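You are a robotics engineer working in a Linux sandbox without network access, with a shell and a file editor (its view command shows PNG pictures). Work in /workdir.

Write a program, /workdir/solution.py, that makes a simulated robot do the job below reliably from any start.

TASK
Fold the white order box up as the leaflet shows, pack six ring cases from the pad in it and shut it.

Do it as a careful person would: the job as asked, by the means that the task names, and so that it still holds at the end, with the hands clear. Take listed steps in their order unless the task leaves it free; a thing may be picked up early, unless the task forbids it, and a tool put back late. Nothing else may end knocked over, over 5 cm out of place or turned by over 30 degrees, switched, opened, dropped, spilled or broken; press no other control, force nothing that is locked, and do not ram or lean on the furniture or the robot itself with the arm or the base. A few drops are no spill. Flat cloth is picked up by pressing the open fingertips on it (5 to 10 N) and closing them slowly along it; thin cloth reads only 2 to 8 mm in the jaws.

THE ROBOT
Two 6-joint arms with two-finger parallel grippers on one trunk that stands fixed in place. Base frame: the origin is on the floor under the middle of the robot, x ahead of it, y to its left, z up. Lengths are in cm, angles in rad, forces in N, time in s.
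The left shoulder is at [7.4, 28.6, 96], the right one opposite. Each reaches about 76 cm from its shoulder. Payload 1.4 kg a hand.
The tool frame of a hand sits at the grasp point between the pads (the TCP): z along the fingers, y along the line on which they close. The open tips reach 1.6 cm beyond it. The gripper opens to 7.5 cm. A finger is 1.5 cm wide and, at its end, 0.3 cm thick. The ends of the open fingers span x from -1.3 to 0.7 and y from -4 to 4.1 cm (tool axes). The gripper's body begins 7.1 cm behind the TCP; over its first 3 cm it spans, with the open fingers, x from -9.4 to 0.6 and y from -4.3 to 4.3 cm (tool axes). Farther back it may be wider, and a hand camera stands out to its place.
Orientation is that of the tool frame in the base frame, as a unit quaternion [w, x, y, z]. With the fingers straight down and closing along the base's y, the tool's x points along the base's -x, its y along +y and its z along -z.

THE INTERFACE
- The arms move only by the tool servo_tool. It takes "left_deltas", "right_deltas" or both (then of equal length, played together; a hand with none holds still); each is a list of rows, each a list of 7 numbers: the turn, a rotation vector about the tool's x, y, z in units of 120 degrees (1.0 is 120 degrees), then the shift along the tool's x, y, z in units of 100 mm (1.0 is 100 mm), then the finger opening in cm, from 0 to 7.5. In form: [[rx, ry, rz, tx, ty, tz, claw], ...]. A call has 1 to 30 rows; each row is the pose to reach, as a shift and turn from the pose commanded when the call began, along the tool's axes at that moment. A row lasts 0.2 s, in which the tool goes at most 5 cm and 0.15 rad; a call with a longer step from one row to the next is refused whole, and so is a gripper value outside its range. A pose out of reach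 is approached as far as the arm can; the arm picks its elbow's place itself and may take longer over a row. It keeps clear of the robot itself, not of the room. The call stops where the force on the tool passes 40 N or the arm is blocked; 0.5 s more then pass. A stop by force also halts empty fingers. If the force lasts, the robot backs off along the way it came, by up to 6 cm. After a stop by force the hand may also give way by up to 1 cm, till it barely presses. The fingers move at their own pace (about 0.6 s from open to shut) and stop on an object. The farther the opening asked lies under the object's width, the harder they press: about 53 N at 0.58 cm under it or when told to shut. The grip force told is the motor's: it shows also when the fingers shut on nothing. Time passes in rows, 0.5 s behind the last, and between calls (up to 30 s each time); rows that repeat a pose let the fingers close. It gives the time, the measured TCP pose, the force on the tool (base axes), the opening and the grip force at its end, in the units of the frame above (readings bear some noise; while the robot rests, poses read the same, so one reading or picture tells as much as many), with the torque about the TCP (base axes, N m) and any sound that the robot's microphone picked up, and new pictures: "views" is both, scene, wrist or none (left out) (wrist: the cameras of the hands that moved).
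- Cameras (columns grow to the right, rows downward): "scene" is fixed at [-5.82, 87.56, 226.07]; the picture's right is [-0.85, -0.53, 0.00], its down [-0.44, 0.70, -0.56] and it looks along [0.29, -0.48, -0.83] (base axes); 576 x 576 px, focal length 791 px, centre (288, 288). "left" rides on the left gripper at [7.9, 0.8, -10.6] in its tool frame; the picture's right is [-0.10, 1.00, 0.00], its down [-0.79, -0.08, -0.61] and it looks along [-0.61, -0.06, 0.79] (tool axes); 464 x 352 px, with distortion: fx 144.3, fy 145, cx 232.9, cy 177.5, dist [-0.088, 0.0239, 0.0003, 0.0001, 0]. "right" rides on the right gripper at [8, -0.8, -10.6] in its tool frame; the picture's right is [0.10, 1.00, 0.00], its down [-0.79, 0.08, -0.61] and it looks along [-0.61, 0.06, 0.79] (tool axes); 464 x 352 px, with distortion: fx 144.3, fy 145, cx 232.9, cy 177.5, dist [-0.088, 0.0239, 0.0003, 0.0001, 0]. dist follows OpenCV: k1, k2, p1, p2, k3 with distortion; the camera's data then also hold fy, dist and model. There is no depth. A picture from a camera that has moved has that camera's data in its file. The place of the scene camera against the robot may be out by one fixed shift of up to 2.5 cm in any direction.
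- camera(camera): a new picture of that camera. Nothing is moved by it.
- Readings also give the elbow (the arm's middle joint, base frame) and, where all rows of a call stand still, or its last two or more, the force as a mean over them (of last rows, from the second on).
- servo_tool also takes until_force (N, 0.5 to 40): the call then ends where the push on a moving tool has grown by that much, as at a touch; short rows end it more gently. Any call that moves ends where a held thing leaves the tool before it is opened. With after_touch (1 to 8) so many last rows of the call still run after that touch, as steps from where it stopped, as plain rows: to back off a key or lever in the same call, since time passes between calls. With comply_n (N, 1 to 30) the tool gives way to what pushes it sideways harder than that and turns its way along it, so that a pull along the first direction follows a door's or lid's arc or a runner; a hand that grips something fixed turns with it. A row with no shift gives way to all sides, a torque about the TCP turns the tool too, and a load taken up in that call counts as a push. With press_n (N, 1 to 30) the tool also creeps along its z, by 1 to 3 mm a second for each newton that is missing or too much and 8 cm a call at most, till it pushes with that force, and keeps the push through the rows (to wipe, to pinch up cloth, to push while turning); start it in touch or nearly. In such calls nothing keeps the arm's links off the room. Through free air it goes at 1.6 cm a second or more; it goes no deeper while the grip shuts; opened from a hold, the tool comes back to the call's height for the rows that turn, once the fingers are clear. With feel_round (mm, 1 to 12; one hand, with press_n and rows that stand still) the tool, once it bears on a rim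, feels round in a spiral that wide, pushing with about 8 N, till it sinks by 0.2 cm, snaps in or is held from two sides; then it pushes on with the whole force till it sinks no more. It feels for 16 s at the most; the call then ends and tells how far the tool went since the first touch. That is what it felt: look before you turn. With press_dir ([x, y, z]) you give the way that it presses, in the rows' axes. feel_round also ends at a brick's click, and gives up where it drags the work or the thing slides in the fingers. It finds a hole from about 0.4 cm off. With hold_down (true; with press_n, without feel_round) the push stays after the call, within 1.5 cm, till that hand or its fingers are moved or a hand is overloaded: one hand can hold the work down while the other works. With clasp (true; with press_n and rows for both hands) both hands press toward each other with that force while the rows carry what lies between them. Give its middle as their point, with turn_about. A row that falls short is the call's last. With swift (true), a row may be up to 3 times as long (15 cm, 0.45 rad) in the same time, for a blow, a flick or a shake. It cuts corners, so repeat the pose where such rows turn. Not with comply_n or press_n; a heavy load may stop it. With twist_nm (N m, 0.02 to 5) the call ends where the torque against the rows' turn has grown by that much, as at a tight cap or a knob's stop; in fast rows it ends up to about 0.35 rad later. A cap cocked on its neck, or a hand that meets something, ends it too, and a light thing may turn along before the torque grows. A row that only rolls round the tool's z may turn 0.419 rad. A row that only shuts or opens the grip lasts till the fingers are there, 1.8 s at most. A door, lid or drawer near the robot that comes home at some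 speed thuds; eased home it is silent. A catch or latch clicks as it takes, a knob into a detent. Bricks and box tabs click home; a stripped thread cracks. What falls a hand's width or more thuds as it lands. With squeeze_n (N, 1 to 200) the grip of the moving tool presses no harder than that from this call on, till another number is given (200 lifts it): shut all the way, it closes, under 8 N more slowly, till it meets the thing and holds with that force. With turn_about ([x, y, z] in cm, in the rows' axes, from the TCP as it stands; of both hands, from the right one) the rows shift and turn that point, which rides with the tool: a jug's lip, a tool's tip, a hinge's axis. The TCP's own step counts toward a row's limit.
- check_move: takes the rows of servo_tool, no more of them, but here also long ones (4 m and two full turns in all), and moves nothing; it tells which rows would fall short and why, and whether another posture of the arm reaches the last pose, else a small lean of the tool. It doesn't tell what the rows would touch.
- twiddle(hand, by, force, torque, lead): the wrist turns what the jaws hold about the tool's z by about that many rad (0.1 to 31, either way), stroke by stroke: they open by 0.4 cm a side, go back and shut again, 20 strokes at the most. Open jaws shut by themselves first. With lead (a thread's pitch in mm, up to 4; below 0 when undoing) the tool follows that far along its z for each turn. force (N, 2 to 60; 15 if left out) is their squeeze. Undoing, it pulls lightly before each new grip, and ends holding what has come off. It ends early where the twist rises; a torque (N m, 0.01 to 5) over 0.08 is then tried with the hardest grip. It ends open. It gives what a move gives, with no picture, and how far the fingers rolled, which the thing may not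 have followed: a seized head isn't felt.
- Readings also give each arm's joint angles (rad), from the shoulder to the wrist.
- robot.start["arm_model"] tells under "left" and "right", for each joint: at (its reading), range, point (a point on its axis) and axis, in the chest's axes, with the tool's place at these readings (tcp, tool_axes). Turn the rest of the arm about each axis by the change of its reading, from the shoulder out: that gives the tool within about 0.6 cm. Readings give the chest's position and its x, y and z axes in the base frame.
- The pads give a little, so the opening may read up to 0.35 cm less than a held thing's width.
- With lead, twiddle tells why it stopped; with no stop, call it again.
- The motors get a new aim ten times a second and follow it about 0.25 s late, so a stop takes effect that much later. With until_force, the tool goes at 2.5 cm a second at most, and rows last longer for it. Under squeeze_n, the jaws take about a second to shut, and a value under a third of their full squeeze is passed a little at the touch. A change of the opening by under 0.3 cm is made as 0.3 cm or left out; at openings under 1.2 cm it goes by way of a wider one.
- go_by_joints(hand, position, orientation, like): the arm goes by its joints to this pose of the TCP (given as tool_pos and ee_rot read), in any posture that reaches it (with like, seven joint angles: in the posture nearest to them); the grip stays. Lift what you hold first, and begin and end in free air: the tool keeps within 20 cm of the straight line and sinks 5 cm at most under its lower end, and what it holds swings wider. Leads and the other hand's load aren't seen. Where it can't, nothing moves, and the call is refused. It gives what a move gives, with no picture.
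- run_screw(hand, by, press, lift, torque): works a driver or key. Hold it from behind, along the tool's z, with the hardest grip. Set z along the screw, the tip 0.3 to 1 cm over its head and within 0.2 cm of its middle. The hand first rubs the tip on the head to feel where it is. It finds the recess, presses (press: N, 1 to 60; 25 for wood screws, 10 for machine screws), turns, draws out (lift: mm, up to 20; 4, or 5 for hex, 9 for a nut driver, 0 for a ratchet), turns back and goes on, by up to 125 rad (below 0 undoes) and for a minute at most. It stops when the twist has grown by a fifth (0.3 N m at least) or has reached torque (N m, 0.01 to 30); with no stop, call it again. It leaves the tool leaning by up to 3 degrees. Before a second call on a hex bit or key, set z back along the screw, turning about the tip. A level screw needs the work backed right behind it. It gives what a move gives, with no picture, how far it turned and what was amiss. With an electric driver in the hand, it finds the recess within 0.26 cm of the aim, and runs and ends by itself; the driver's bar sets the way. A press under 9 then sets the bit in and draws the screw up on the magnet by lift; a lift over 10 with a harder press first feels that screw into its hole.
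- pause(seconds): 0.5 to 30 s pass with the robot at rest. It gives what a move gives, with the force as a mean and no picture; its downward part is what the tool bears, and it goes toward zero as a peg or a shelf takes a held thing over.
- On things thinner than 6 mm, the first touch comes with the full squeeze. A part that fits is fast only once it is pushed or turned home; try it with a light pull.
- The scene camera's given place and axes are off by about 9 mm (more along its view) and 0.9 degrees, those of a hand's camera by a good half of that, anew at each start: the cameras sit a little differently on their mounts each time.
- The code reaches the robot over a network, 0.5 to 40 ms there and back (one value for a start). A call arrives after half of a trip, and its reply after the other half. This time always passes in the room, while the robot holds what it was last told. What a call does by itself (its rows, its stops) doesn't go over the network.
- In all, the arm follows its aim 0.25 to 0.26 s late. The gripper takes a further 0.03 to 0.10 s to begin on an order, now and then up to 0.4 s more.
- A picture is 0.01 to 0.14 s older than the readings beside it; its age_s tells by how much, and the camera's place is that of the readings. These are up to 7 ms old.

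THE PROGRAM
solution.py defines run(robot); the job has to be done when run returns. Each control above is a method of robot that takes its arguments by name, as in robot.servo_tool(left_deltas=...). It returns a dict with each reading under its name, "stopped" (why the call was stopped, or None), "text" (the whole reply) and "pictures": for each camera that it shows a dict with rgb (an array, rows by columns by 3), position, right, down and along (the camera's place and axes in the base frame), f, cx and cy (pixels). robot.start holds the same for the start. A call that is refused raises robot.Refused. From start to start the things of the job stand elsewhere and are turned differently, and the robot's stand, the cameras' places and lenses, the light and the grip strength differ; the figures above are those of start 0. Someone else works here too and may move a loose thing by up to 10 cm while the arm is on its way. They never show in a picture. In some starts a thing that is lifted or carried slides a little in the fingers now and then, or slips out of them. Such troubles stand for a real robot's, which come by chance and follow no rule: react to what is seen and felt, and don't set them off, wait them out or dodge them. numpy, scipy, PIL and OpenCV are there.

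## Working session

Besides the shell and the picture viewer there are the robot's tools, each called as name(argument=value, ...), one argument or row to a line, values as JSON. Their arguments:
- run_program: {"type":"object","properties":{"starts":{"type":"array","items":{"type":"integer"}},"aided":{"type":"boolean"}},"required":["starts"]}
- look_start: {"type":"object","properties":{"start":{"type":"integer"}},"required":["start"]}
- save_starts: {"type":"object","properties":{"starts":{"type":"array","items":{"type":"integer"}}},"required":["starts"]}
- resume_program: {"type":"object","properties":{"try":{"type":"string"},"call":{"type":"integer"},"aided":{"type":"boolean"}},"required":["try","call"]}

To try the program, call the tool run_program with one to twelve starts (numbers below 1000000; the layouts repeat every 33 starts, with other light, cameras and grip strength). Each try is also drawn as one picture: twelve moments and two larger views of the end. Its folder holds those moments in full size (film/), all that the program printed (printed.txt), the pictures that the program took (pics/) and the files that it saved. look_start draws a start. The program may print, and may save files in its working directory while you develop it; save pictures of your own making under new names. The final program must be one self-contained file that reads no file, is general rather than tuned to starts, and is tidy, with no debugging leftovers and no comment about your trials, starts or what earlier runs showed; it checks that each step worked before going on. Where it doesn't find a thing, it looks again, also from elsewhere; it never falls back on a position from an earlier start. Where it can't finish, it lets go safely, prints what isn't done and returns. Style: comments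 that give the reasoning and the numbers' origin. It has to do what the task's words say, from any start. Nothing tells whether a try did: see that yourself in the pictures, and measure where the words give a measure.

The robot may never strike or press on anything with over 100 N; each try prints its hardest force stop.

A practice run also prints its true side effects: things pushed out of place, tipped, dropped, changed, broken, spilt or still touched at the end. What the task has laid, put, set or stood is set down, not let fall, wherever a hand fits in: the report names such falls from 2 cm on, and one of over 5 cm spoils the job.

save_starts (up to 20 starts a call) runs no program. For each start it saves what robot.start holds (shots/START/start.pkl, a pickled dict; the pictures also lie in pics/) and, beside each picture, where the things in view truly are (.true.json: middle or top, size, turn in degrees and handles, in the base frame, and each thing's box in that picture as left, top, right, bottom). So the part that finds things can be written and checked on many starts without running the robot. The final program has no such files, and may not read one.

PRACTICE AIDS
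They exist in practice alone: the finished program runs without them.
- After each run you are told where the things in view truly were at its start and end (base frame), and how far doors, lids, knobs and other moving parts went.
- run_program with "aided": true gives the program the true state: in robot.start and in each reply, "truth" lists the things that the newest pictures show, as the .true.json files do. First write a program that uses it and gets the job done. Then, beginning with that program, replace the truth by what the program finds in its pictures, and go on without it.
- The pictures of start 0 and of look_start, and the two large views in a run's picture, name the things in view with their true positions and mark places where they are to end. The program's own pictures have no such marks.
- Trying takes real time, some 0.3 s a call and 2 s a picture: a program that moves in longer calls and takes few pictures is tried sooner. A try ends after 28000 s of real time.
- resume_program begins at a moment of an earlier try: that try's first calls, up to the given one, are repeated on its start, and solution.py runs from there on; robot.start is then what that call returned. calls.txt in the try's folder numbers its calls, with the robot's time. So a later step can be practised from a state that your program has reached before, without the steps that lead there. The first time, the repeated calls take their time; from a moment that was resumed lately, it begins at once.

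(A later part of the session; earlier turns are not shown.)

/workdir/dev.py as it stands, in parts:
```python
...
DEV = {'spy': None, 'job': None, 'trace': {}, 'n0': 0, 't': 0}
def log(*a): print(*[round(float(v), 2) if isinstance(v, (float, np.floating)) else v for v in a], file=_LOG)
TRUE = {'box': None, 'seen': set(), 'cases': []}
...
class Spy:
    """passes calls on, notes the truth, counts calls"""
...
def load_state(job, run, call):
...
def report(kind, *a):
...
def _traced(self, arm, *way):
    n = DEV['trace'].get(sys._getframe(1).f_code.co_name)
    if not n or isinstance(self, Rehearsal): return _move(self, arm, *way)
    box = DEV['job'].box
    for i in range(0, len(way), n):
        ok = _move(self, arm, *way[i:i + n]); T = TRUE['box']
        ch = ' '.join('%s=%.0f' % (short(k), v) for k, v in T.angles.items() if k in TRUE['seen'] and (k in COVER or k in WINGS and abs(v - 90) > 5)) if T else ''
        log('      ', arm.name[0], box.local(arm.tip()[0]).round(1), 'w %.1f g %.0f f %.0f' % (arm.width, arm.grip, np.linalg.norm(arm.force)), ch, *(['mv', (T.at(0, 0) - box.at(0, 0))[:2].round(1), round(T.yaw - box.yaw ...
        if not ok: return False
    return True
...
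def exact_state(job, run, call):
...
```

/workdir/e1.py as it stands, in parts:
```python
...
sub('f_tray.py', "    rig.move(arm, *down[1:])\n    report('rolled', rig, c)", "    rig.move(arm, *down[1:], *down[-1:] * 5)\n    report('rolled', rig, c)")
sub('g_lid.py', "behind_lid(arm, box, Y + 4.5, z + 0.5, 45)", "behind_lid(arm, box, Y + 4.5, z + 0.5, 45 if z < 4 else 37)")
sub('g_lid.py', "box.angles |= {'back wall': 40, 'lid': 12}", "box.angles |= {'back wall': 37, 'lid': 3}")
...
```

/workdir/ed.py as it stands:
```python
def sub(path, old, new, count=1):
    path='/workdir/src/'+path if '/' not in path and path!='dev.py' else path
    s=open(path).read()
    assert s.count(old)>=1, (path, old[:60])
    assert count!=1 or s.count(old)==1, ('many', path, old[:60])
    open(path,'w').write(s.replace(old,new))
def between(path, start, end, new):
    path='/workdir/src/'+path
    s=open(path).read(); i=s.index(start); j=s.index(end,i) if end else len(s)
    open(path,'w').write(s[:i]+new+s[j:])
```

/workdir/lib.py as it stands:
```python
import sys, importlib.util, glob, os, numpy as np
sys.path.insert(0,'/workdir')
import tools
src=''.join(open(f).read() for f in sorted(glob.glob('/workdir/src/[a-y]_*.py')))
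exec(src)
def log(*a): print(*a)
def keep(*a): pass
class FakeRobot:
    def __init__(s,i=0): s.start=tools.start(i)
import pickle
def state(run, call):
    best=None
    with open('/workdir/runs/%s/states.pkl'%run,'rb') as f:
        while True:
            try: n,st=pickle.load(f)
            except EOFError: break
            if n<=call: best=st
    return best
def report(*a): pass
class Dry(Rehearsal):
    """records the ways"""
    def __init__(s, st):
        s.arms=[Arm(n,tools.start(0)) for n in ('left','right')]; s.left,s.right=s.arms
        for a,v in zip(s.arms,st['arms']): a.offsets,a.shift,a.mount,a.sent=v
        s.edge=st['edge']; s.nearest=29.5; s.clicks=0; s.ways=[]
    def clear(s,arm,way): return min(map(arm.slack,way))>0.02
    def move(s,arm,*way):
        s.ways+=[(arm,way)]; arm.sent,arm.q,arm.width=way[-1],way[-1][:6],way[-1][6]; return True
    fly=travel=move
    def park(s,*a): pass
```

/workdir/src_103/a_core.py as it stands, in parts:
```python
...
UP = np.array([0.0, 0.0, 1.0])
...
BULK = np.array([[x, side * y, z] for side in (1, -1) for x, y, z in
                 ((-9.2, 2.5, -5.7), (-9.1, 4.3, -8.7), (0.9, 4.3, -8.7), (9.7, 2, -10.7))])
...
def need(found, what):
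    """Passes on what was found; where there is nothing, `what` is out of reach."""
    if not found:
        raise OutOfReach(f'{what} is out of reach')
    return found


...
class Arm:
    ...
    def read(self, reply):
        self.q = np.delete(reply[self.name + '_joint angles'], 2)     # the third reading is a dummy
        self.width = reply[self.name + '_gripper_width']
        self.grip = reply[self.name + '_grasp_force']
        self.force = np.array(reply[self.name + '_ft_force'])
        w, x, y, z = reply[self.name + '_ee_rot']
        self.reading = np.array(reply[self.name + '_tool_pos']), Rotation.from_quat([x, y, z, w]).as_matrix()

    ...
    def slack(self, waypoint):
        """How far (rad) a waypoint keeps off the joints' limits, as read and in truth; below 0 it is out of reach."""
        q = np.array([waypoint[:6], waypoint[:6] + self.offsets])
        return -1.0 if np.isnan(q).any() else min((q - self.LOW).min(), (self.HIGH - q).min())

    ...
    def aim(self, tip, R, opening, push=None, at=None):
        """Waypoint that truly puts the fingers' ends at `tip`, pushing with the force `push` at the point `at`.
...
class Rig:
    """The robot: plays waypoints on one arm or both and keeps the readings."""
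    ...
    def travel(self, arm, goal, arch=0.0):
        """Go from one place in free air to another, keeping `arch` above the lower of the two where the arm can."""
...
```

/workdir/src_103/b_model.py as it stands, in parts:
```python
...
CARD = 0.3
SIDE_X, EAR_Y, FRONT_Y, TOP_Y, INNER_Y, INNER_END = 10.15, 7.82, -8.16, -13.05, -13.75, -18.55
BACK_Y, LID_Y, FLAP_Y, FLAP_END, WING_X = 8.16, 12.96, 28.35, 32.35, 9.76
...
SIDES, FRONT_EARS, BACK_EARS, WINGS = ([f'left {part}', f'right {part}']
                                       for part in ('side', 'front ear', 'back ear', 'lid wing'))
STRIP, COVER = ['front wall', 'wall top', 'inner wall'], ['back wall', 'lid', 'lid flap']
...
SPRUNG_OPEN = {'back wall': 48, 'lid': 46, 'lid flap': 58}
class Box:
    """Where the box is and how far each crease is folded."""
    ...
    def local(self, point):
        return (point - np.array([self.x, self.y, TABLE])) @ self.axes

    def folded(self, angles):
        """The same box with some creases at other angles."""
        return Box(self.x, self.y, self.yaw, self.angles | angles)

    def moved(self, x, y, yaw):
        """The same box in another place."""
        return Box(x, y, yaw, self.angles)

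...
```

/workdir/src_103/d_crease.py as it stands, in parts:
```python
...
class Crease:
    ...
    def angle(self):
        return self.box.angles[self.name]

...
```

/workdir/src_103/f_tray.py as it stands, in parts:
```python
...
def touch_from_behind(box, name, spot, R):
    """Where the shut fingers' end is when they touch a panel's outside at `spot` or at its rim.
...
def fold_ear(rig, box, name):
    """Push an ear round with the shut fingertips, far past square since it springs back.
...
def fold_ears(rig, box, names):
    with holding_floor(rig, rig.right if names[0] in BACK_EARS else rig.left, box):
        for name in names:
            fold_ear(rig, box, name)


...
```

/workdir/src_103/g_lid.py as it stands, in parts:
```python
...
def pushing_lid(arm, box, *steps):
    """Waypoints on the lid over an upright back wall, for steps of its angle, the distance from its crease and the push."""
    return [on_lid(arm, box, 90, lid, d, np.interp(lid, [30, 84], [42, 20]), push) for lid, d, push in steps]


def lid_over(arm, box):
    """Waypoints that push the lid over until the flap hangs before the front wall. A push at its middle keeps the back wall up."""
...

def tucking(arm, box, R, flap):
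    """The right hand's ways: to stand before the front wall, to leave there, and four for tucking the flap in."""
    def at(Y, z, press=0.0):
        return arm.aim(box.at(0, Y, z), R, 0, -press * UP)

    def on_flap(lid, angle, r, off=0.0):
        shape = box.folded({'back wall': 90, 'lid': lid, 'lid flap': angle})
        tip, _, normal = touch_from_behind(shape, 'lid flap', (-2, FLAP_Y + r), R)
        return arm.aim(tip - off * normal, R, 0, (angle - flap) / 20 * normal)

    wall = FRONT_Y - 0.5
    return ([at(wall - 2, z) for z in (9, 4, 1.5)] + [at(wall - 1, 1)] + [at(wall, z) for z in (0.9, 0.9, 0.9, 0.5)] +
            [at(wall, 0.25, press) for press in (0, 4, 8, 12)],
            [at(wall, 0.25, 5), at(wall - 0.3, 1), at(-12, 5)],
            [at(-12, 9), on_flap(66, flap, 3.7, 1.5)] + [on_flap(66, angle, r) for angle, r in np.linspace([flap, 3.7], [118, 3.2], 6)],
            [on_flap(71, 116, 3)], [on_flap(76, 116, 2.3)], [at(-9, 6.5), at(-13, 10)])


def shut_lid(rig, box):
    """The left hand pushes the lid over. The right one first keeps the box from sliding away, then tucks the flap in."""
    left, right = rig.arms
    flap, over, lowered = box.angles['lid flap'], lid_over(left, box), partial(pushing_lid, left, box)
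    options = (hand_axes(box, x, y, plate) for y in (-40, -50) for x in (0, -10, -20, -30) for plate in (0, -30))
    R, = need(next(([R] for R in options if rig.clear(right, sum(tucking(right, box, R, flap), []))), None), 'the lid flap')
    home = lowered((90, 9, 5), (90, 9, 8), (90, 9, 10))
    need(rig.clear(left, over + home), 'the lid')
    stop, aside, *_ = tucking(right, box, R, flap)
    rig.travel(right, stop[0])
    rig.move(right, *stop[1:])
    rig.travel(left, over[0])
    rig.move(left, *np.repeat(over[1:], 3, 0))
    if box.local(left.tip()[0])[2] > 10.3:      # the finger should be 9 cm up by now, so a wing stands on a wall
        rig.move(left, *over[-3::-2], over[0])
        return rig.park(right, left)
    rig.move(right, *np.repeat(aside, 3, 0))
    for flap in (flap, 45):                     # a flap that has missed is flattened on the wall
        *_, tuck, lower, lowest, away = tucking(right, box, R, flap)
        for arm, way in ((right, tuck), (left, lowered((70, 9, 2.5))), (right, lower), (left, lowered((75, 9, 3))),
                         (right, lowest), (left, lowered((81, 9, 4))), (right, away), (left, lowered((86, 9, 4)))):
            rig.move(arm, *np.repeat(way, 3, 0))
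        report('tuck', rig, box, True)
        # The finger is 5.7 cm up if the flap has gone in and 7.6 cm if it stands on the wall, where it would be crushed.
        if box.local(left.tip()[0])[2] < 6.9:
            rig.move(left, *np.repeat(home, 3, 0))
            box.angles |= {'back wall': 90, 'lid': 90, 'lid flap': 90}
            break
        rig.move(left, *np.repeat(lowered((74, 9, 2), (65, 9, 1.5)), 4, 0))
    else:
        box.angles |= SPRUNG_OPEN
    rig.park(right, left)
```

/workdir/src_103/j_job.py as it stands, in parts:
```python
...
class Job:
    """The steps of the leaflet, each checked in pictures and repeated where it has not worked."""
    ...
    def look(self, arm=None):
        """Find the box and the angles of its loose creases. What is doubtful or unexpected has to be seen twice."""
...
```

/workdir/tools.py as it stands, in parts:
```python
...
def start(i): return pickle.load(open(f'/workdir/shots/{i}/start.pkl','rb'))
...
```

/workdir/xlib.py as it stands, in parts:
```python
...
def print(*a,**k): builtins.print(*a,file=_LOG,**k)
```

resume_program(
  try="runs/103_start151",
  call=689,
  aided=true,
)

```text
start 151: the program ran to its end; ended at 1035 s after 21 calls; force stops 1, the hardest at 40 N; side effects: none; picture: runs/104_start151/film.png
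truly, at the start (base frame, cm): white order box middle [38.9, 27.6, 75.1], turned -16.0 degrees; ring case middle [42.6, -25.0, 76.9], turned 162.0 degrees; white order box inside top [38.9, 27.7, 75.3], turned -16.0 degrees; ring case middle [39.4, -6.5, 76.9], turned 161.0 degrees; ring case middle [44.9, -16.8, 76.9], turned 170.0 degrees; ring case middle [34.9, -22.9, 76.9], turned 169.0 degrees; ring case middle [37.2, -14.7, 76.9], turned 166.0 degrees; ring case middle [47.1, -8.6, 76.9], turned 168.0 degrees; white order box inner wall middle [34.3, 12.1, 75.1], turned to 0.0 degrees (shut 90.0, open 0.0); white order box wall top middle [35.1, 14.7, 75.1], turned to -0.0 degrees (shut 90.0, open 0.0); white order box front wall middle [35.9, 17.4, 75.1], turned to -0.0 degrees (shut 90.0, open 0.0); white order box left front ear middle [23.8, 20.8, 75.1], turned to -0.0 degrees (shut 90.0, open 0.0); white order box right front ear middle [47.9, 13.7, 75.1], turned to -0.0 degrees (shut 90.0, open 0.0); pad middle [41.0, -15.7, 75.3], turned 165.0 degrees; pink mould half middle [32.5, -40.0, 75.8], turned -84.0 degrees; white order box left side middle [26.8, 31.1, 75.1], turned to 0.0 degrees (shut 90.0, open 0.0)
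truly, at the end (base frame, cm): white order box middle [36.3, 9.7, 75.1], turned -11.0 degrees; ring case middle [42.1, 11.7, 76.6], turned 169.0 degrees; white order box inside top [36.3, 9.9, 75.3], turned -11.0 degrees; ring case middle [36.6, 12.6, 76.6], turned 169.0 degrees; ring case middle [31.5, 13.8, 76.6], turned 168.0 degrees; ring case middle [41.3, 5.6, 76.6], turned 168.0 degrees; ring case middle [35.6, 6.9, 76.6], turned 169.0 degrees; ring case middle [30.1, 7.8, 76.6], turned 169.0 degrees; pink mould half middle [32.5, -40.0, 75.8], turned -84.0 degrees; yellow mould half middle [45.5, -40.0, 75.8], turned -95.0 degrees; mould clamp middle [40.5, -55.0, 78.8], turned -90.0 degrees; white order box left back ear middle [30.6, 18.7, 77.6], turned to 92.5 degrees (shut 90.0, open 0.0); white order box back wall middle [37.9, 17.8, 77.6], turned to 87.9 degrees (shut 90.0, open 0.0); white order box left lid wing middle [26.8, 12.0, 77.9], turned to 88.8 degrees (shut 90.0, open 0.0); white order box right back ear middle [45.1, 15.8, 77.6], turned to 92.6 degrees (shut 90.0, open 0.0); pad middle [41.0, -15.7, 75.3], turned 165.0 degrees
truly, parts that move: white order box inner wall turns from 90 (shut) to 0 (open) degrees: 0 at the start, 0 to 128.6 on the way, 100.5 at the end; white order box wall top turns from 90 (shut) to 0 (open) degrees: -0 at the start, -0.5 to 80.6 on the way, 78.5 at the end; white order box front wall turns from 90 (shut) to 0 (open) degrees: -0 at the start, -1 to 90.6 on the way, 89.5 at the end; white order box left front ear turns from 90 (shut) to 0 (open) degrees: -0 at the start, -15.8 to 167 on the way, 89.6 at the end; white order box right front ear turns from 90 (shut) to 0 (open) degrees: -0 at the start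, -7.6 to 165.1 on the way, 89.6 at the end; white order box left side turns from 90 (shut) to 0 (open) degrees: 0 at the start, 0 to 143.5 on the way, 89.7 at the end; white order box left back ear turns from 90 (shut) to 0 (open) degrees: 0 at the start, -16.1 to 171.7 on the way, 92.5 at the end; white order box back wall turns from 90 (shut) to 0 (open) degrees: -0 at the start, -0.6 to 90.8 on the way, 87.9 at the end
```

resume_program(
  try="runs/103_start159",
  call=319,
  aided=true,
)

```text
start 159: the program ran to its end; ended at 470 s after 31 calls; force stops 0; side effects: none; picture: runs/105_start159/film.png
truly, at the start (base frame, cm): white order box middle [48.9, 23.2, 75.1], turned -17.0 degrees; ring case middle [51.5, -18.9, 76.9], turned 52.0 degrees; white order box inside top [49.0, 23.4, 75.3], turned -17.0 degrees; ring case middle [63.1, -18.9, 76.9], turned 43.0 degrees; ring case middle [56.9, -13.1, 76.9], turned 48.0 degrees; ring case middle [45.3, -13.1, 76.9], turned 44.0 degrees; ring case middle [57.6, -24.8, 76.9], turned 50.0 degrees; ring case middle [50.7, -7.3, 76.9], turned 51.0 degrees; white order box left front ear middle [33.7, 16.8, 75.1], turned to -0.0 degrees (shut 90.0, open 0.0); white order box inner wall middle [44.1, 7.8, 75.1], turned to 0.0 degrees (shut 90.0, open 0.0); white order box wall top middle [44.9, 10.4, 75.1], turned to 0.0 degrees (shut 90.0, open 0.0); white order box front wall middle [45.7, 13.1, 75.1], turned to -0.0 degrees (shut 90.0, open 0.0); white order box left side middle [36.9, 27.0, 75.1], turned to 0.0 degrees (shut 90.0, open 0.0); locating pin middle [43.0, -63.5, 76.6], turned -90.0 degrees; locating pin middle [43.0, -67.5, 76.6], turned -90.0 degrees;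 spacer middle [47.2, -64.5, 76.7], turned -90.0 degrees
truly, at the end (base frame, cm): white order box middle [42.3, 20.2, 75.2], turned 0.0 degrees; ring case middle [51.5, -18.9, 76.9], turned 52.0 degrees; white order box inside top [42.3, 20.4, 75.3], turned 0.0 degrees; ring case middle [63.1, -18.9, 76.9], turned 43.0 degrees; ring case middle [56.9, -13.1, 76.9], turned 48.0 degrees; ring case middle [45.3, -13.1, 76.9], turned 44.0 degrees; ring case middle [57.6, -24.8, 76.9], turned 50.0 degrees; ring case middle [50.7, -7.3, 76.9], turned 51.0 degrees; white order box inner wall middle [42.3, 4.2, 75.9], turned to 19.4 degrees (shut 90.0, open 0.0); white order box wall top middle [42.3, 6.8, 75.2], turned to -0.3 degrees (shut 90.0, open 0.0); white order box front wall middle [42.3, 9.6, 75.2], turned to 0.1 degrees (shut 90.0, open 0.0); white order box left front ear middle [34.8, 12.5, 77.9], turned to 93.3 degrees (shut 90.0, open 0.0); white order box right front ear middle [53.8, 9.5, 77.3], turned to -10.8 degrees (shut 90.0, open 0.0); pad middle [54.2, -16.0, 75.3], turned 47.0 degrees; white order box left lid wing middle [30.7, 41.2, 75.2], turned to 0.1 degrees (shut 90.0, open 0.0); white order box left back ear middle [34.6, 27.7, 77.9], turned to 96.3 degrees (shut 90.0, open 0.0)
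truly, parts that move: white order box left front ear turns from 90 (shut) to 0 (open) degrees: -0 at the start, -14.5 to 168.3 on the way, 93.3 at the end; white order box inner wall turns from 90 (shut) to 0 (open) degrees: 0 at the start, 0 to 19.4 on the way, 19.4 at the end; white order box wall top turns from 90 (shut) to 0 (open) degrees: 0 at the start, -0.3 to 0.1 on the way, -0.3 at the end; white order box front wall turns from 90 (shut) to 0 (open) degrees: -0 at the start, -0.6 to 0.3 on the way, 0.1 at the end; white order box left side turns from 90 (shut) to 0 (open) degrees: 0 at the start, 0 to 143 on the way, 83.8 at the end; white order box left back ear turns from 90 (shut) to 0 (open) degrees: 0 at the start, -14.7 to 172 on the way, 96.3 at the end; white order box left lid wing turns from 90 (shut) to 0 (open) degrees: 0 at the start, 0 to 0.1 on the way, 0.1 at the end; white order box back wall turns from 90 (shut) to 0 (open) degrees: -0 at the start, -0.6 to 0.4 on the way, -0 at the end
```

```bash
cd /workdir; cat runs/104_start151/log.txt | cut -c1-200; cat runs/105_start159/log.txt | cut -c1-200
```

```text
box 37.54 10.47 -9.38 fw=90 wt=80 iw=99 bw=37 lf=66 ls=90 lfe=90 lbe=94 llw=90 rs=90 rfe=90 rbe=93 rlw=93 offsets [ 0.2  0.4  0.   0.3  2.4 -4.3]
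#689/989s shut_lid
       r [-0.1 -9.2 -0.2] w 0.0 g 37 f 11 lf=71 mv [-0.3 -0.2] 0
       l [0.1 0.8 9.1] w 0.0 g 41 f 2 l=61 lf=71 mv [-0.  -0.8] -3
       r [  0.  -11.8   4.9] w 0.0 g 36 f 1 l=61 lf=71 mv [-0.  -0.8] -3
       r [-2.  -6.5  7.5] w 0.0 g 37 f 4 bw=91 l=61 lf=105 mv [-0.  -0.8] -3
       l [0.1 0.5 8.9] w 0.0 g 40 f 9 bw=91 l=62 lf=105 mv [-0. -1.] -3
       r [-1.9 -6.4  7.1] w 0.0 g 37 f 2 bw=91 l=62 lf=111 mv [-0. -1.] -3
       l [ 0.3 -0.1  8.8] w 0.0 g 40 f 10 bw=91 l=63 lf=117 mv [ 0.2 -1.5] -3
       r [-1.8 -6.6  6.4] w 0.0 g 36 f 2 bw=91 l=65 lf=117 mv [ 0.2 -1.5] -3
       l [ 0.4 -0.6  7.6] w 0.0 g 40 f 7 bw=91 l=73 lf=126 mv [ 0.2 -1.7] -3
       r [  0.3 -12.7   9.9] w 0.0 g 37 f 1 bw=90 l=76 lf=97 mv [ 0.3 -1.6] -3
       l [ 0.2 -0.8  5.9] w 0.0 g 40 f 2 bw=90 l=87 lf=92 mv [ 0.2 -1.6] -3
    tuck [ 0.2 -0.8  5.9] bw=90 l=87 lf=92 llw=89 rlw=90 mv [ 0.4 -1.5]
       l [ 0.1 -0.6  5.1] w 0.0 g 40 f 8 bw=90 l=93 lf=88 mv [ 0.2 -1.6] -3
   resync left [0. 0. 0. 0. 0. 0.] 439.6
   resync right [ 0. -0.  0. -0.  0.  0.] 441.1
  #331/446s see 0.71/507 at 42.8 20.6 -0 err 0.5 0.4 -0.0 ls=84 rs=66? iw=21 lfe=93 lbe=97 rfe=-9 rbe=95?
offsets [-0.4  0.5 -1.6 -7.1  1.2 -0.4] [-3.91  0.23  0.25] [-0.01 -0.    0.   -0.15 -0.47  0.48]
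not clear 8 -12
view 12 -12 9 q-sent [-0.1 -0.3  0.3  0.5  0.3 -0.3] [ 11.91 -12.23   8.96]
  #337/454s see 0.61/104 at 42.8 20.7 0 err 0.5 0.5 0.2 
view 0 -19 12 q-sent [ 0.   0.4  0.2 -0.4  0.2  0.3] [  0.01 -19.01  11.56]
  #342/458s see 0.67/255 at 43.0 20.4 -0 err 0.7 0.2 -0.4 
not clear -5 -16
touch 12 -20 [ 11.6  -20.24  -0.12] [-4. -3. 13.]
touch 0 -21 [  0.   -21.39  -0.18] [-1. -1. 10.]
```

```bash
cd /workdir && python3 - <<'E'
s=open('dev.py').read()
s=s.replace("if k in TRUE['seen'] and (k in COVER or k in WINGS and abs(v - 90) > 5))","if (k in DEV['names'] if 'names' in DEV else k in TRUE['seen'] and (k in COVER or k in WINGS and abs(v - 90) > 5)))")
open('dev.py','w').write(s)
from ed import *
between('g_lid.py','def tucking(','def shut_lid(','''def stopping(arm, box, R):
    """The right hand's ways to stand on the table before the front wall and to leave there."""
    def at(out, z, press=0.0):
        return arm.aim(box.at(0, FRONT_Y - 0.45 - out, z), R, 0, -press * UP)

    return ([at(2, z) for z in (9, 4, 1.5)] + [at(1, 1)] + [at(0, z) for z in (0.9, 0.9, 0.9, 0.5)] +
            [at(0, 0.25, press) for press in (0, 4, 8, 12)], [at(0, 0.25, 5), at(0.3, 1), at(3.5, 5), at(3.5, 10)])


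def tucking(arm, box, R, lid, flap):
    """The right hand's ways: to push the flap in under the lid, two to go down with it, and to leave."""
    def on_flap(lid, angle, r, off=0.0):
        shape = box.folded({'back wall': 90, 'lid': lid, 'lid flap': angle})
        tip, _, normal = touch_from_behind(shape, 'lid flap', (-2, FLAP_Y + r), R)
        return arm.aim(tip - off * normal, R, 0, max(0, angle - flap) / 20 * normal)

    sweep = [on_flap(lid, angle, r) for angle, r in np.linspace([flap - 10, 3.2], [116, 2.9], 7)]
    return ([on_flap(lid, flap - 10, 3.2, 2), *sweep], [on_flap(72, 116, 2.9)], [on_flap(77, 114, 2.7)],
            [arm.aim(box.at(0, Y, z), R, 0) for Y, z in ((-9, 6.5), (-13, 10))])


def lid_felt(arm, box):
    """The lid's angle and the finger's distance from its crease, by where the finger that presses on it stands."""
    _, Y, z = box.local(arm.tip()[0]) - [0, BACK_Y, LID_Y - BACK_Y + CARD / 2]
    d = np.hypot(Y, z)
    return np.degrees(np.arctan2(-Y, z) + 0.4 / d), d             # the finger's middle is 0.4 cm off the card's


''')
s=open('src/g_lid.py').read()
s=s[:s.index('def shut_lid(')]+'''def shut_lid(rig, box):
    """The left hand pushes the lid over. The right one first keeps the box from sliding away, then tucks the flap in."""
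    left, right = rig.arms
    flap, over = min(box.angles['lid flap'], 68), lid_over(left, box)
    options = (hand_axes(box, x, y, plate) for y in (-40, -50) for x in (0, -10, -20, -30) for plate in (0, -30))
    R, = need(next(([R] for R in options if rig.clear(right, sum(stopping(right, box, R) + tucking(right, box, R, 66, flap), []))), None), 'the lid flap')
    need(rig.clear(left, over + pushing_lid(left, box, (90, 9, 5), (90, 9, 10))), 'the lid')
    stop, aside = stopping(right, box, R)
    rig.travel(right, stop[0])
    rig.move(right, *stop[1:])
    rig.travel(left, over[0])
    rig.move(left, *np.repeat(over[1:], 3, 0))
    if isinstance(rig, Rehearsal):
        return
    box.x, box.y, _ = box.at(0, min(0, box.local(right.tip()[0])[1] - FRONT_Y + 0.45))      # it has slid up to the finger

    def lower(goal, push):
        """Press the lid down to an angle. The finger stays on its spot, since it would drag the box along."""
        for more in (0, 1.5, 3):
            rig.move(left, *pushing_lid(left, box, (goal + more, np.clip(lid_felt(left, box)[1], 7, 10), push + more)) * 4)
            log('    felt', goal, np.round(lid_felt(left, box), 1))
            if lid_felt(left, box)[0] > goal - 2.5:
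                return True

    if not lower(66, 2) and lid_felt(left, box)[0] < 58:      # a wing stands on a wall
        rig.move(left, *over[-3::-2], over[0])
        return rig.park(right, left)
    rig.move(right, *np.repeat(aside, 3, 0))
    for flap in (flap, 50):                     # a flap that has missed is flattened on the wall
        tuck, low, lowest, away = tucking(right, box, R, lid_felt(left, box)[0], flap)
        for way, goal, push in ((tuck, 71, 2.5), (low, 76, 3), (lowest, 81, 4)):
            rig.move(right, *np.repeat(way, 3, 0))
            lower(goal, push)
        rig.move(right, *np.repeat(away, 3, 0))
        rig.move(left, *pushing_lid(left, box, (86, lid_felt(left, box)[1], 4)) * 4)
        report('tuck', rig, box, True)
        log('    felt', np.round(lid_felt(left, box), 1))
        if lid_felt(left, box)[0] > 80:         # a flap that stands on the wall stops the lid at 75 degrees
            rig.move(left, *np.repeat(pushing_lid(left, box, *[(90, lid_felt(left, box)[1], push) for push in (5, 8, 10)]), 3, 0))
            box.angles |= {'back wall': 90, 'lid': 90, 'lid flap': 90}
            break
        rig.move(left, *np.repeat(pushing_lid(left, box, (74, 8.5, 2), (65, 8.5, 1.5)), 4, 0))
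    else:
        box.angles |= SPRUNG_OPEN
    rig.park(right, left)
'''
open('src/g_lid.py','w').write(s)
E
cat > exp48.py <<'E'


def run(robot):
    job = Job(Rig(Spy(robot))); rig = job.rig
    if robot.start['t'] > 900:
        exact_state(job, '103_start151', 689)
        DEV['trace'] = {'shut_lid': 999, 'lower': 999}
        shut_lid(rig, job.box)
    else:
        load_state(job, '103_start159', 327); DEV['n0'] = 319
        job.seen = False; job.look(); box = job.box
        global hand_axes
        _h = hand_axes
        def hand_axes(b, x, y, p): log('option', x, y, p); return _h(b, x, y, p)
        DEV['trace'] = {'fold_ear': 3}; DEV['names'] = ['right side', 'right front ear', 'front wall']
        fold_ears(rig, box, ['right front ear'])
        job.seen = False; job.look()
E
./mk.sh exp48.py
```

```text
(no output)
```

resume_program(
  try="runs/103_start151",
  call=689,
  aided=true,
)

```text
start 151: the program ran to its end; ended at 1038 s after 22 calls; force stops 0; side effects: none; picture: runs/106_start151/film.png
truly, at the start (base frame, cm): white order box middle [38.9, 27.6, 75.1], turned -16.0 degrees; ring case middle [42.6, -25.0, 76.9], turned 162.0 degrees; white order box inside top [38.9, 27.7, 75.3], turned -16.0 degrees; ring case middle [39.4, -6.5, 76.9], turned 161.0 degrees; ring case middle [44.9, -16.8, 76.9], turned 170.0 degrees; ring case middle [34.9, -22.9, 76.9], turned 169.0 degrees; ring case middle [37.2, -14.7, 76.9], turned 166.0 degrees; ring case middle [47.1, -8.6, 76.9], turned 168.0 degrees; white order box inner wall middle [34.3, 12.1, 75.1], turned to 0.0 degrees (shut 90.0, open 0.0); white order box wall top middle [35.1, 14.7, 75.1], turned to -0.0 degrees (shut 90.0, open 0.0); white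 order box front wall middle [35.9, 17.4, 75.1], turned to -0.0 degrees (shut 90.0, open 0.0); white order box left front ear middle [23.8, 20.8, 75.1], turned to -0.0 degrees (shut 90.0, open 0.0); white order box right front ear middle [47.9, 13.7, 75.1], turned to -0.0 degrees (shut 90.0, open 0.0); pad middle [41.0, -15.7, 75.3], turned 165.0 degrees; pink mould half middle [32.5, -40.0, 75.8], turned -84.0 degrees; white order box left side middle [26.8, 31.1, 75.1], turned to 0.0 degrees (shut 90.0, open 0.0)
truly, at the end (base frame, cm): white order box middle [35.7, 11.9, 75.1], turned -10.0 degrees; ring case middle [41.4, 14.2, 76.6], turned 171.0 degrees; white order box inside top [35.8, 12.1, 75.3], turned -10.0 degrees; ring case middle [35.9, 14.8, 76.6], turned 171.0 degrees; ring case middle [30.7, 15.9, 76.6], turned 170.0 degrees; ring case middle [40.9, 8.0, 76.6], turned 170.0 degrees; ring case middle [35.1, 9.1, 76.6], turned 171.0 degrees; ring case middle [29.5, 9.9, 76.6], turned 170.0 degrees; white order box left lid wing middle [27.4, 20.8, 86.3], turned to 88.8 degrees (shut 90.0, open 0.0); white order box lid flap middle [36.7, 17.5, 94.8], turned to 45.7 degrees (shut 90.0, open 0.0); white order box lid middle [37.3, 21.1, 86.4], turned to 52.4 degrees (shut 90.0, open 0.0); pink mould half middle [32.5, -40.0, 75.8], turned -84.0 degrees; yellow mould half middle [45.5, -40.0, 75.8], turned -95.0 degrees; white order box left back ear middle [29.7, 20.9, 77.6], turned to 88.5 degrees (shut 90.0, open 0.0); white order box back wall middle [37.4, 21.5, 77.1], turned to 51.8 degrees (shut 90.0, open 0.0); white order box right lid wing middle [46.5, 17.6, 86.3], turned to 90.2 degrees (shut 90.0, open 0.0)
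truly, parts that move: white order box inner wall turns from 90 (shut) to 0 (open) degrees: 0 at the start, 0 to 100.5 on the way, 100.5 at the end; white order box wall top turns from 90 (shut) to 0 (open) degrees: -0 at the start, -0 to 78.6 on the way, 78.4 at the end; white order box front wall turns from 90 (shut) to 0 (open) degrees: -0 at the start, -0 to 89.6 on the way, 89.5 at the end; white order box left front ear turns from 90 (shut) to 0 (open) degrees: -0 at the start, -0 to 89.6 on the way, 89.6 at the end; white order box right front ear turns from 90 (shut) to 0 (open) degrees: -0 at the start, -0 to -0 on the way, -0 at the end; white order box left side turns from 90 (shut) to 0 (open) degrees: 0 at the start, 0 to 89 on the way, 89 at the end; white order box lid flap turns from 90 (shut) to 0 (open) degrees: 70.8 at the start, 21.1 to 104.8 on the way, 45.7 at the end; white order box lid turns from 90 (shut) to 0 (open) degrees: 0.1 at the start, 0.1 to 87.1 on the way, 52.4 at the end
```

resume_program(
  try="runs/103_start159",
  call=319,
  aided=true,
)

```text
start 159: the program ran to its end; ended at 488 s after 47 calls; force stops 0; side effects: none; picture: runs/107_start159/film.png
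truly, at the start (base frame, cm): white order box middle [48.9, 23.2, 75.1], turned -17.0 degrees; ring case middle [51.5, -18.9, 76.9], turned 52.0 degrees; white order box inside top [49.0, 23.4, 75.3], turned -17.0 degrees; ring case middle [63.1, -18.9, 76.9], turned 43.0 degrees; ring case middle [56.9, -13.1, 76.9], turned 48.0 degrees; ring case middle [45.3, -13.1, 76.9], turned 44.0 degrees; ring case middle [57.6, -24.8, 76.9], turned 50.0 degrees; ring case middle [50.7, -7.3, 76.9], turned 51.0 degrees; white order box left front ear middle [33.7, 16.8, 75.1], turned to -0.0 degrees (shut 90.0, open 0.0); white order box inner wall middle [44.1, 7.8, 75.1], turned to 0.0 degrees (shut 90.0, open 0.0); white order box wall top middle [44.9, 10.4, 75.1], turned to 0.0 degrees (shut 90.0, open 0.0); white order box front wall middle [45.7, 13.1, 75.1], turned to -0.0 degrees (shut 90.0, open 0.0); white order box left side middle [36.9, 27.0, 75.1], turned to 0.0 degrees (shut 90.0, open 0.0); locating pin middle [43.0, -63.5, 76.6], turned -90.0 degrees; locating pin middle [43.0, -67.5, 76.6], turned -90.0 degrees; spacer middle [47.2, -64.5, 76.7], turned -90.0 degrees
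truly, at the end (base frame, cm): white order box middle [42.3, 20.1, 75.2], turned 0.0 degrees; ring case middle [51.5, -18.9, 76.9], turned 52.0 degrees; white order box inside top [42.3, 20.3, 75.3], turned 0.0 degrees; ring case middle [63.1, -18.9, 76.9], turned 43.0 degrees; ring case middle [56.9, -13.1, 76.9], turned 48.0 degrees; ring case middle [45.3, -13.1, 76.9], turned 44.0 degrees; ring case middle [57.6, -24.8, 76.9], turned 50.0 degrees; ring case middle [50.3, -7.8, 76.9], turned 53.0 degrees; white order box left front ear middle [34.8, 12.4, 77.9], turned to 93.2 degrees (shut 90.0, open 0.0); white order box left side middle [31.8, 20.1, 77.6], turned to 83.8 degrees (shut 90.0, open 0.0); white order box front wall middle [42.3, 9.5, 75.2], turned to -0.0 degrees (shut 90.0, open 0.0); white order box wall top middle [42.3, 6.7, 75.2], turned to 0.5 degrees (shut 90.0, open 0.0); white order box inner wall middle [42.3, 4.1, 76.0], turned to 19.3 degrees (shut 90.0, open 0.0); white order box left back ear middle [34.6, 27.6, 77.9], turned to 96.2 degrees (shut 90.0, open 0.0); white order box right front ear middle [50.4, 12.4, 78.4], turned to 91.6 degrees (shut 90.0, open 0.0); white order box back wall middle [42.3, 30.7, 75.2], turned to 0.2 degrees (shut 90.0, open 0.0)
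truly, parts that move: white order box left front ear turns from 90 (shut) to 0 (open) degrees: -0 at the start, -0 to 93.3 on the way, 93.2 at the end; white order box inner wall turns from 90 (shut) to 0 (open) degrees: 0 at the start, 0 to 19.4 on the way, 19.3 at the end; white order box wall top turns from 90 (shut) to 0 (open) degrees: 0 at the start, -0.3 to 0.5 on the way, 0.5 at the end; white order box front wall turns from 90 (shut) to 0 (open) degrees: -0 at the start, -0 to 0.1 on the way, -0 at the end; white order box left side turns from 90 (shut) to 0 (open) degrees: 0 at the start, 0 to 83.8 on the way, 83.8 at the end; white order box left back ear turns from 90 (shut) to 0 (open) degrees: 96.3 at the start, 96.2 to 96.3 on the way, 96.2 at the end; white order box back wall turns from 90 (shut) to 0 (open) degrees: -0 at the start, -0 to 0.3 on the way, 0.2 at the end; white order box right back ear turns from 90 (shut) to 0 (open) degrees: 95.5 at the start, 95.4 to 95.5 on the way, 95.4 at the end
```

```bash
cd /workdir; cat runs/106_start151/log.txt | cut -c1-200; cat runs/107_start159/log.txt | cut -c1-200
```

```text
#689/989s shut_lid
       r [-0.1 -9.1 -0.2] w 0.0 g 37 f 11 l=0 lf=71 mv [-0.3 -0.2] 0
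       l [0.1 0.9 9. ] w 0.0 g 41 f 2 bw=91 l=61 lf=71 mv [-0.1 -0.7] -2
       l [0.1 1.3 8.8] w 0.0 g 40 f 2 bw=91 l=64 lf=71 mv [-0.1 -0.2] -2
    felt 66 [63.7  7.8]
       r [ -0.1 -11.5   9.5] w 0.0 g 37 f 2 bw=91 l=64 lf=71 mv [-0.1 -0.2] -2
       r [-1.8 -6.1  9.2] w 0.0 g 37 f 5 bw=90 l=65 lf=105 mv [-0.1 -0.2] -2
       l [-0.   1.4  8. ] w 0.0 g 40 f 1 bw=86 l=76 lf=86 mv [0. 0.] -2
    felt 71 [69.3  7.4]
       r [-1.4 -5.3  8.5] w 0.0 g 36 f 2 bw=86 l=78 lf=78 mv [0.4 1.1] -2
       l [-0.1  1.   7.3] w 0.0 g 41 f 2 bw=89 l=80 lf=71 mv [0.4 1.1] -2
    felt 76 [75.1  7.5]
       r [-1.4 -5.5  7.4] w 0.0 g 37 f 3 bw=89 l=83 lf=62 mv [0.4 1.1] -2
       l [-0.4  1.   6.6] w 0.0 g 40 f 3 bw=90 l=83 lf=58 mv [0.4 1.2] -2
    felt 81 [80.4  7.3]
       r [  0.2 -12.9   9.9] w 0.0 g 37 f 2 bw=90 l=83 lf=58 mv [0.4 1.2] -2
       l [-0.4  1.   6.2] w 0.0 g 40 f 7 bw=90 l=85 lf=46 mv [0.4 1.2] -2
    tuck [-0.4  1.   6.2] bw=90 l=85 lf=46 llw=89 rlw=90 mv [0.2 1.3]
    felt [83.4  7.3]
       l [-0.4  1.   5.8] w 0.0 g 40 f 13 bw=90 l=87 lf=26 mv [0.4 1.2] -2
   resync left [0. 0. 0. 0. 0. 0.] 439.6
   resync right [ 0. -0.  0. -0.  0.  0.] 441.1
  #332/447s see 0.71/506 at 42.8 20.7 -0 err 0.5 0.5 -0.0 ls=84 rs=66? iw=21 lfe=93 lbe=98 rfe=-9 rbe=95?
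option -5 20 0
#335/452s fold_ear right front ear
option -30 -40.0 -35.0
option -30 -40.0 -60.0
option -30 -30.0 -35.0
option -30 -30.0 -60.0
option -40 -40.0 -35.0
option -40 -40.0 -60.0
option -40 -30.0 -35.0
option -40 -30.0 -60.0
   STOP stopped in row 16 (right hand): the arm was blocked; the commanded pose is now the measured one
   resync right [ 0.   -0.01 -0.01 -0.01 -0.    0.  ] 458.3
       r [18.8 -8.   4.4] w 0.0 g 44 f 7 fw=0 rs=67 rfe=-11 mv [-0.5 -0.6] 0
       r [17.5 -8.1  8.7] w 0.0 g 45 f 10 fw=0 rs=88 rfe=2 mv [-0.5 -0.6] 0
       r [ 12.8 -11.1   4.3] w 0.0 g 45 f 2 fw=-0 rs=88 rfe=26 mv [-0.5 -0.6] 0
       r [  8.3 -11.1   1.5] w 0.0 g 45 f 4 fw=-0 rs=88 rfe=51 mv [-0.5 -0.6] 0
       r [ 7.1 -9.   2.7] w 0.0 g 45 f 1 fw=-0 rs=80 rfe=89 mv [-0.5 -0.6] 0
       r [ 7.1 -7.2  4. ] w 0.0 g 45 f 6 fw=-0 rs=80 rfe=115 mv [-0.5 -0.6] 0
       r [ 8.  -5.9  4. ] w 0.0 g 44 f 6 fw=-0 rs=77 rfe=134 mv [-0.5 -0.6] 0
       r [ 9.3 -5.   3.2] w 0.0 g 45 f 5 fw=-0 rs=71 rfe=155 mv [-0.5 -0.6] 0
       r [ 9.6 -4.8  3.1] w 0.0 g 45 f 3 fw=-0 rs=71 rfe=161 mv [-0.5 -0.6] 0
       r [ 9.6 -4.8  3.1] w 0.0 g 44 f 1 fw=-0 rs=71 rfe=161 mv [-0.5 -0.6] 0
       r [ 9.6 -4.8  3.1] w 0.0 g 45 f 2 fw=-0 rs=71 rfe=161 mv [-0.5 -0.6] 0
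       r [ 8.6 -5.5  2.7] w 0.0 g 45 f 4 fw=-0 rs=71 rfe=146 mv [-0.5 -0.6] 0
       r [ 6.7 -7.3  3.5] w 0.0 g 44 f 2 fw=-0 rs=71 rfe=112 mv [-0.5 -0.6] 0
       r [ 7.6 -9.6  9.7] w 0.0 g 45 f 2 fw=-0 rs=71 rfe=92 mv [-0.5 -0.6] 0
   resync left [ 0.01 -0.    0.01 -0.01  0.01  0.  ] 476.8
  #366/488s see 0.70/511 at 42.8 20.5 -0 err 0.5 0.4 -0.2 ls=84 rs=68? iw=22(19) lfe=93 lbe=97 rfe=92 rbe=96?
```

```bash
cd /workdir && python3 - <<'E'
from ed import *
s=open('src/g_lid.py').read()
s=s[:s.index('def tucking(')]+'''def on_flap(arm, box, R, lid, angle, push, r=3.0, off=0.0):
    """Waypoint with the shut fingers on the flap's outside, r from its crease, over an upright back wall."""
    shape = box.folded({'back wall': 90, 'lid': lid, 'lid flap': angle})
    tip, _, normal = touch_from_behind(shape, 'lid flap', (-2, FLAP_Y + r), R)
    return arm.aim(tip - off * normal, R, 0, push * normal)


def lid_felt(arm, box):
    """The lid's angle, by where the finger that presses on it stands. Its middle is 0.4 cm off the card's."""
    _, Y, z = box.local(arm.tip()[0]) - [0, BACK_Y, LID_Y - BACK_Y + CARD / 2]
    return np.degrees(np.arctan2(-Y, z) + 0.4 / np.hypot(Y, z))


def shut_lid(rig, box):
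    """The left hand pushes the lid over. The right one first keeps the box from sliding away, then tucks the flap in."""
    left, right = rig.arms
    flap, over, lowered = min(box.angles['lid flap'], 66), lid_over(left, box), partial(pushing_lid, left, box)
    home = lowered((86, 9, 4), (90, 9, 5), (90, 9, 7))

    def tuck(place, R, lid):
        sweep = [on_flap(right, place, R, lid, angle, push) for angle, push in np.linspace([flap, 0], [116, 2.4], 7)]
        return [on_flap(right, place, R, lid, flap, 0, off=2.5), *sweep]

    def away(R):
        return [right.aim(box.at(0, Y, z), R, 0) for Y, z in ((-9, 6.5), (-13, 10))]

    def feasible(R):
        return rig.clear(right, sum(stopping(right, box, R), []) + tuck(box, R, 62) + [on_flap(right, box, R, 77, 116, 2.4)] + away(R))

    options = (hand_axes(box, x, y, plate) for y in (-40, -50) for x in (0, -10, -20, -30) for plate in (0, -30))
    R, = need(next(([R] for R in options if feasible(R)), None), 'the lid flap')
    need(rig.clear(left, over + home), 'the lid')
    if isinstance(rig, Rehearsal):
        return
    stop, aside = stopping(right, box, R)
    rig.travel(right, stop[0])
    rig.move(right, *stop[1:])
    rig.travel(left, over[0])
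    rig.move(left, *np.repeat(over[1:], 3, 0))
    slid = box.moved(*box.at(0, min(0, box.local(right.tip()[0])[1] - FRONT_Y + 0.45))[:2], box.yaw)      # up to the finger
    log('    felt', lid_felt(left, slid))
    if lid_felt(left, slid) < 54:               # a wing stands on a wall
        rig.move(left, *over[-3::-2], over[0])
        return rig.park(right, left)
    rig.move(right, *np.repeat(aside, 3, 0))
    rig.move(right, *np.repeat(tuck(slid, R, lid_felt(left, slid)), 3, 0))
    # The right finger goes down with the flap. Too high it would push the box, too low it would hold the lid up.
    for lid in np.arange(67, 85, 2.5):
        rig.move(right, *[on_flap(right, slid, R, min(lid_felt(left, slid) + 1.5, 77), 116, 2.4)] * 3)
        rig.move(left, *lowered((lid, 9, np.interp(lid, [65, 81], [2, 4]))) * 3)
        log('    felt', lid_felt(left, slid))
    rig.move(right, *np.repeat(away(R), 3, 0))
    report('tuck', rig, box, True)
    if lid_felt(left, slid) > 78:               # a flap that stands on the wall stops the lid at 75 degrees
        rig.move(left, *np.repeat(home, 4, 0))
        box.angles |= {'back wall': 90, 'lid': 90, 'lid flap': 90}
    else:
        box.angles |= SPRUNG_OPEN
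    box.x, box.y = slid.x, slid.y
    rig.park(right, left)
'''
open('src/g_lid.py','w').write(s)
E
./mk.sh exp48.py
cat > t91.py <<'E'
exec(open('/workdir/lib.py').read())
np.set_printoptions(precision=1,suppress=True,linewidth=200)
st=state('103_start159',327); rig=Dry(st); box=Box(*st['box']); print(box.x,box.y,box.yaw)
_h=hand_axes
for opt in ((-30,-40,-35),(-40,-30,-60)):
    rig=Dry(st); box=Box(*st['box']); rig.clear=lambda *a:True
    hand_axes=lambda b,x,y,p:_h(b,*opt)
    fold_ear(rig,box,'right front ear')
    arm,way=rig.ways[-1]; way=rig.ways[-2][1]+way
    for i,w in enumerate(way[:7]):
        tip,R=arm.tip(w); P=tip+BULK@R.T
        print(i,box.local(tip),'low',P[P[:,2].argmin()],'xmax',P[P[:,0].argmax()], np.degrees(w[:6]).round(), round(arm.slack(w),2))
E
python3 t91.py; python3 - <<'E'
import json
for f in ('scene','left','right'):
    t=json.load(open('/workdir/shots/27/pics/000_%s.true.json'%f))
    t=t if isinstance(t,list) else t.get('things',t)
    print([(x['name'],x.get('centre'),x.get('size'),x.get('yaw')) for x in t if 'leaf' in x['name']])
E
```

```text
42.86759426376729 20.648849649621166 -0.011693263924653965
0 [nan nan nan] low [nan nan nan] xmax [nan nan nan] [nan nan nan nan nan nan] -1.0
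1 [nan nan nan] low [nan nan nan] xmax [nan nan nan] [nan nan nan nan nan nan] -1.0
2 [nan nan nan] low [nan nan nan] xmax [nan nan nan] [nan nan nan nan nan nan] -1.0
3 [nan nan nan] low [nan nan nan] xmax [nan nan nan] [nan nan nan nan nan nan] -1.0
4 [nan nan nan] low [nan nan nan] xmax [nan nan nan] [nan nan nan nan nan nan] -1.0
5 [ 14.5 -10.9   0.3] low [61.7 -0.3 77.5] xmax [63.7  2.6 81. ] [28. 84. 34. 29. 69. 70.] 0.11
6 [ 13.  -11.3   0.9] low [60.3 -0.6 78. ] xmax [62.3  2.2 81.6] [28. 76. 48. 23. 68. 70.] 0.36
0 [16.7 -8.3 10. ] low [59.6  1.4 86.8] xmax [62.7  3.1 90.4] [33. 75. 30. 38. 87. 92.] 0.04
1 [16.7 -8.3  6. ] low [59.6  1.4 82.8] xmax [62.7  3.1 86.4] [33. 77. 35. 31. 87. 92.] 0.13
2 [16.7 -8.3 -0.4] low [59.6  1.4 76.5] xmax [62.7  3.1 80. ] [33. 85. 34. 24. 87. 92.] 0.11
3 [16.7 -9.2 -0.3] low [59.6  0.5 76.5] xmax [62.6  2.2 80.1] [32. 82. 40. 21. 87. 92.] 0.22
4 [ 16.4 -10.1  -0.2] low [59.3 -0.4 76.6] xmax [62.3  1.4 80.2] [32. 79. 46. 18. 86. 91.] 0.33
5 [ 15.6 -10.7  -0.1] low [58.6 -1.  76.7] xmax [61.7  0.7 80.3] [31. 75. 53. 15. 86. 91.] 0.45
6 [ 14.8 -11.3   0.3] low [57.8 -1.6 77.1] xmax [60.9  0.1 80.6] [31. 72. 59. 12. 85. 91.] 0.48
[]
[]
[]
```

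resume_program(
  try="runs/103_start151",
  call=689,
  aided=true,
)

```text
start 151: the program ran to its end; ended at 1048 s after 31 calls; force stops 0; side effects: none; picture: runs/108_start151/film.png
truly, at the start (base frame, cm): white order box middle [38.9, 27.6, 75.1], turned -16.0 degrees; ring case middle [42.6, -25.0, 76.9], turned 162.0 degrees; white order box inside top [38.9, 27.7, 75.3], turned -16.0 degrees; ring case middle [39.4, -6.5, 76.9], turned 161.0 degrees; ring case middle [44.9, -16.8, 76.9], turned 170.0 degrees; ring case middle [34.9, -22.9, 76.9], turned 169.0 degrees; ring case middle [37.2, -14.7, 76.9], turned 166.0 degrees; ring case middle [47.1, -8.6, 76.9], turned 168.0 degrees; white order box inner wall middle [34.3, 12.1, 75.1], turned to 0.0 degrees (shut 90.0, open 0.0); white order box wall top middle [35.1, 14.7, 75.1], turned to -0.0 degrees (shut 90.0, open 0.0); white order box front wall middle [35.9, 17.4, 75.1], turned to -0.0 degrees (shut 90.0, open 0.0); white order box left front ear middle [23.8, 20.8, 75.1], turned to -0.0 degrees (shut 90.0, open 0.0); white order box right front ear middle [47.9, 13.7, 75.1], turned to -0.0 degrees (shut 90.0, open 0.0); pad middle [41.0, -15.7, 75.3], turned 165.0 degrees; pink mould half middle [32.5, -40.0, 75.8], turned -84.0 degrees; white order box left side middle [26.8, 31.1, 75.1], turned to 0.0 degrees (shut 90.0, open 0.0)
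truly, at the end (base frame, cm): white order box middle [37.5, 10.8, 75.1], turned -12.0 degrees; ring case middle [43.2, 12.9, 76.6], turned 168.0 degrees; white order box inside top [37.5, 11.0, 75.3], turned -12.0 degrees; ring case middle [37.7, 13.8, 76.6], turned 169.0 degrees; ring case middle [32.6, 15.0, 76.6], turned 168.0 degrees; ring case middle [42.4, 6.7, 76.6], turned 168.0 degrees; ring case middle [36.7, 8.0, 76.6], turned 169.0 degrees; ring case middle [31.2, 9.0, 76.6], turned 169.0 degrees; pink mould half middle [32.5, -40.0, 75.8], turned -84.0 degrees; yellow mould half middle [45.5, -40.0, 75.8], turned -95.0 degrees; white order box left back ear middle [31.8, 19.9, 77.6], turned to 90.7 degrees (shut 90.0, open 0.0); mould clamp middle [40.5, -55.0, 78.8], turned -90.0 degrees; white order box back wall middle [39.1, 18.9, 77.6], turned to 87.7 degrees (shut 90.0, open 0.0); white order box left lid wing middle [28.0, 13.2, 77.9], turned to 88.8 degrees (shut 90.0, open 0.0); white order box left side middle [27.5, 12.9, 77.6], turned to 89.6 degrees (shut 90.0, open 0.0); white order box lid middle [37.6, 11.5, 79.8], turned to 94.0 degrees (shut 90.0, open 0.0)
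truly, parts that move: white order box inner wall turns from 90 (shut) to 0 (open) degrees: 0 at the start, 0 to 100.5 on the way, 100.5 at the end; white order box wall top turns from 90 (shut) to 0 (open) degrees: -0 at the start, -0 to 78.6 on the way, 78.5 at the end; white order box front wall turns from 90 (shut) to 0 (open) degrees: -0 at the start, -0 to 89.5 on the way, 89.5 at the end; white order box left front ear turns from 90 (shut) to 0 (open) degrees: -0 at the start, -0 to 89.6 on the way, 89.6 at the end; white order box right front ear turns from 90 (shut) to 0 (open) degrees: -0 at the start, -0 to -0 on the way, -0 at the end; white order box left side turns from 90 (shut) to 0 (open) degrees: 0 at the start, 0 to 89.6 on the way, 89.6 at the end; white order box lid flap turns from 90 (shut) to 0 (open) degrees: 70.8 at the start, 70.7 to 112.6 on the way, 85.7 at the end; white order box lid turns from 90 (shut) to 0 (open) degrees: 0.1 at the start, 0.1 to 94 on the way, 94 at the end
```

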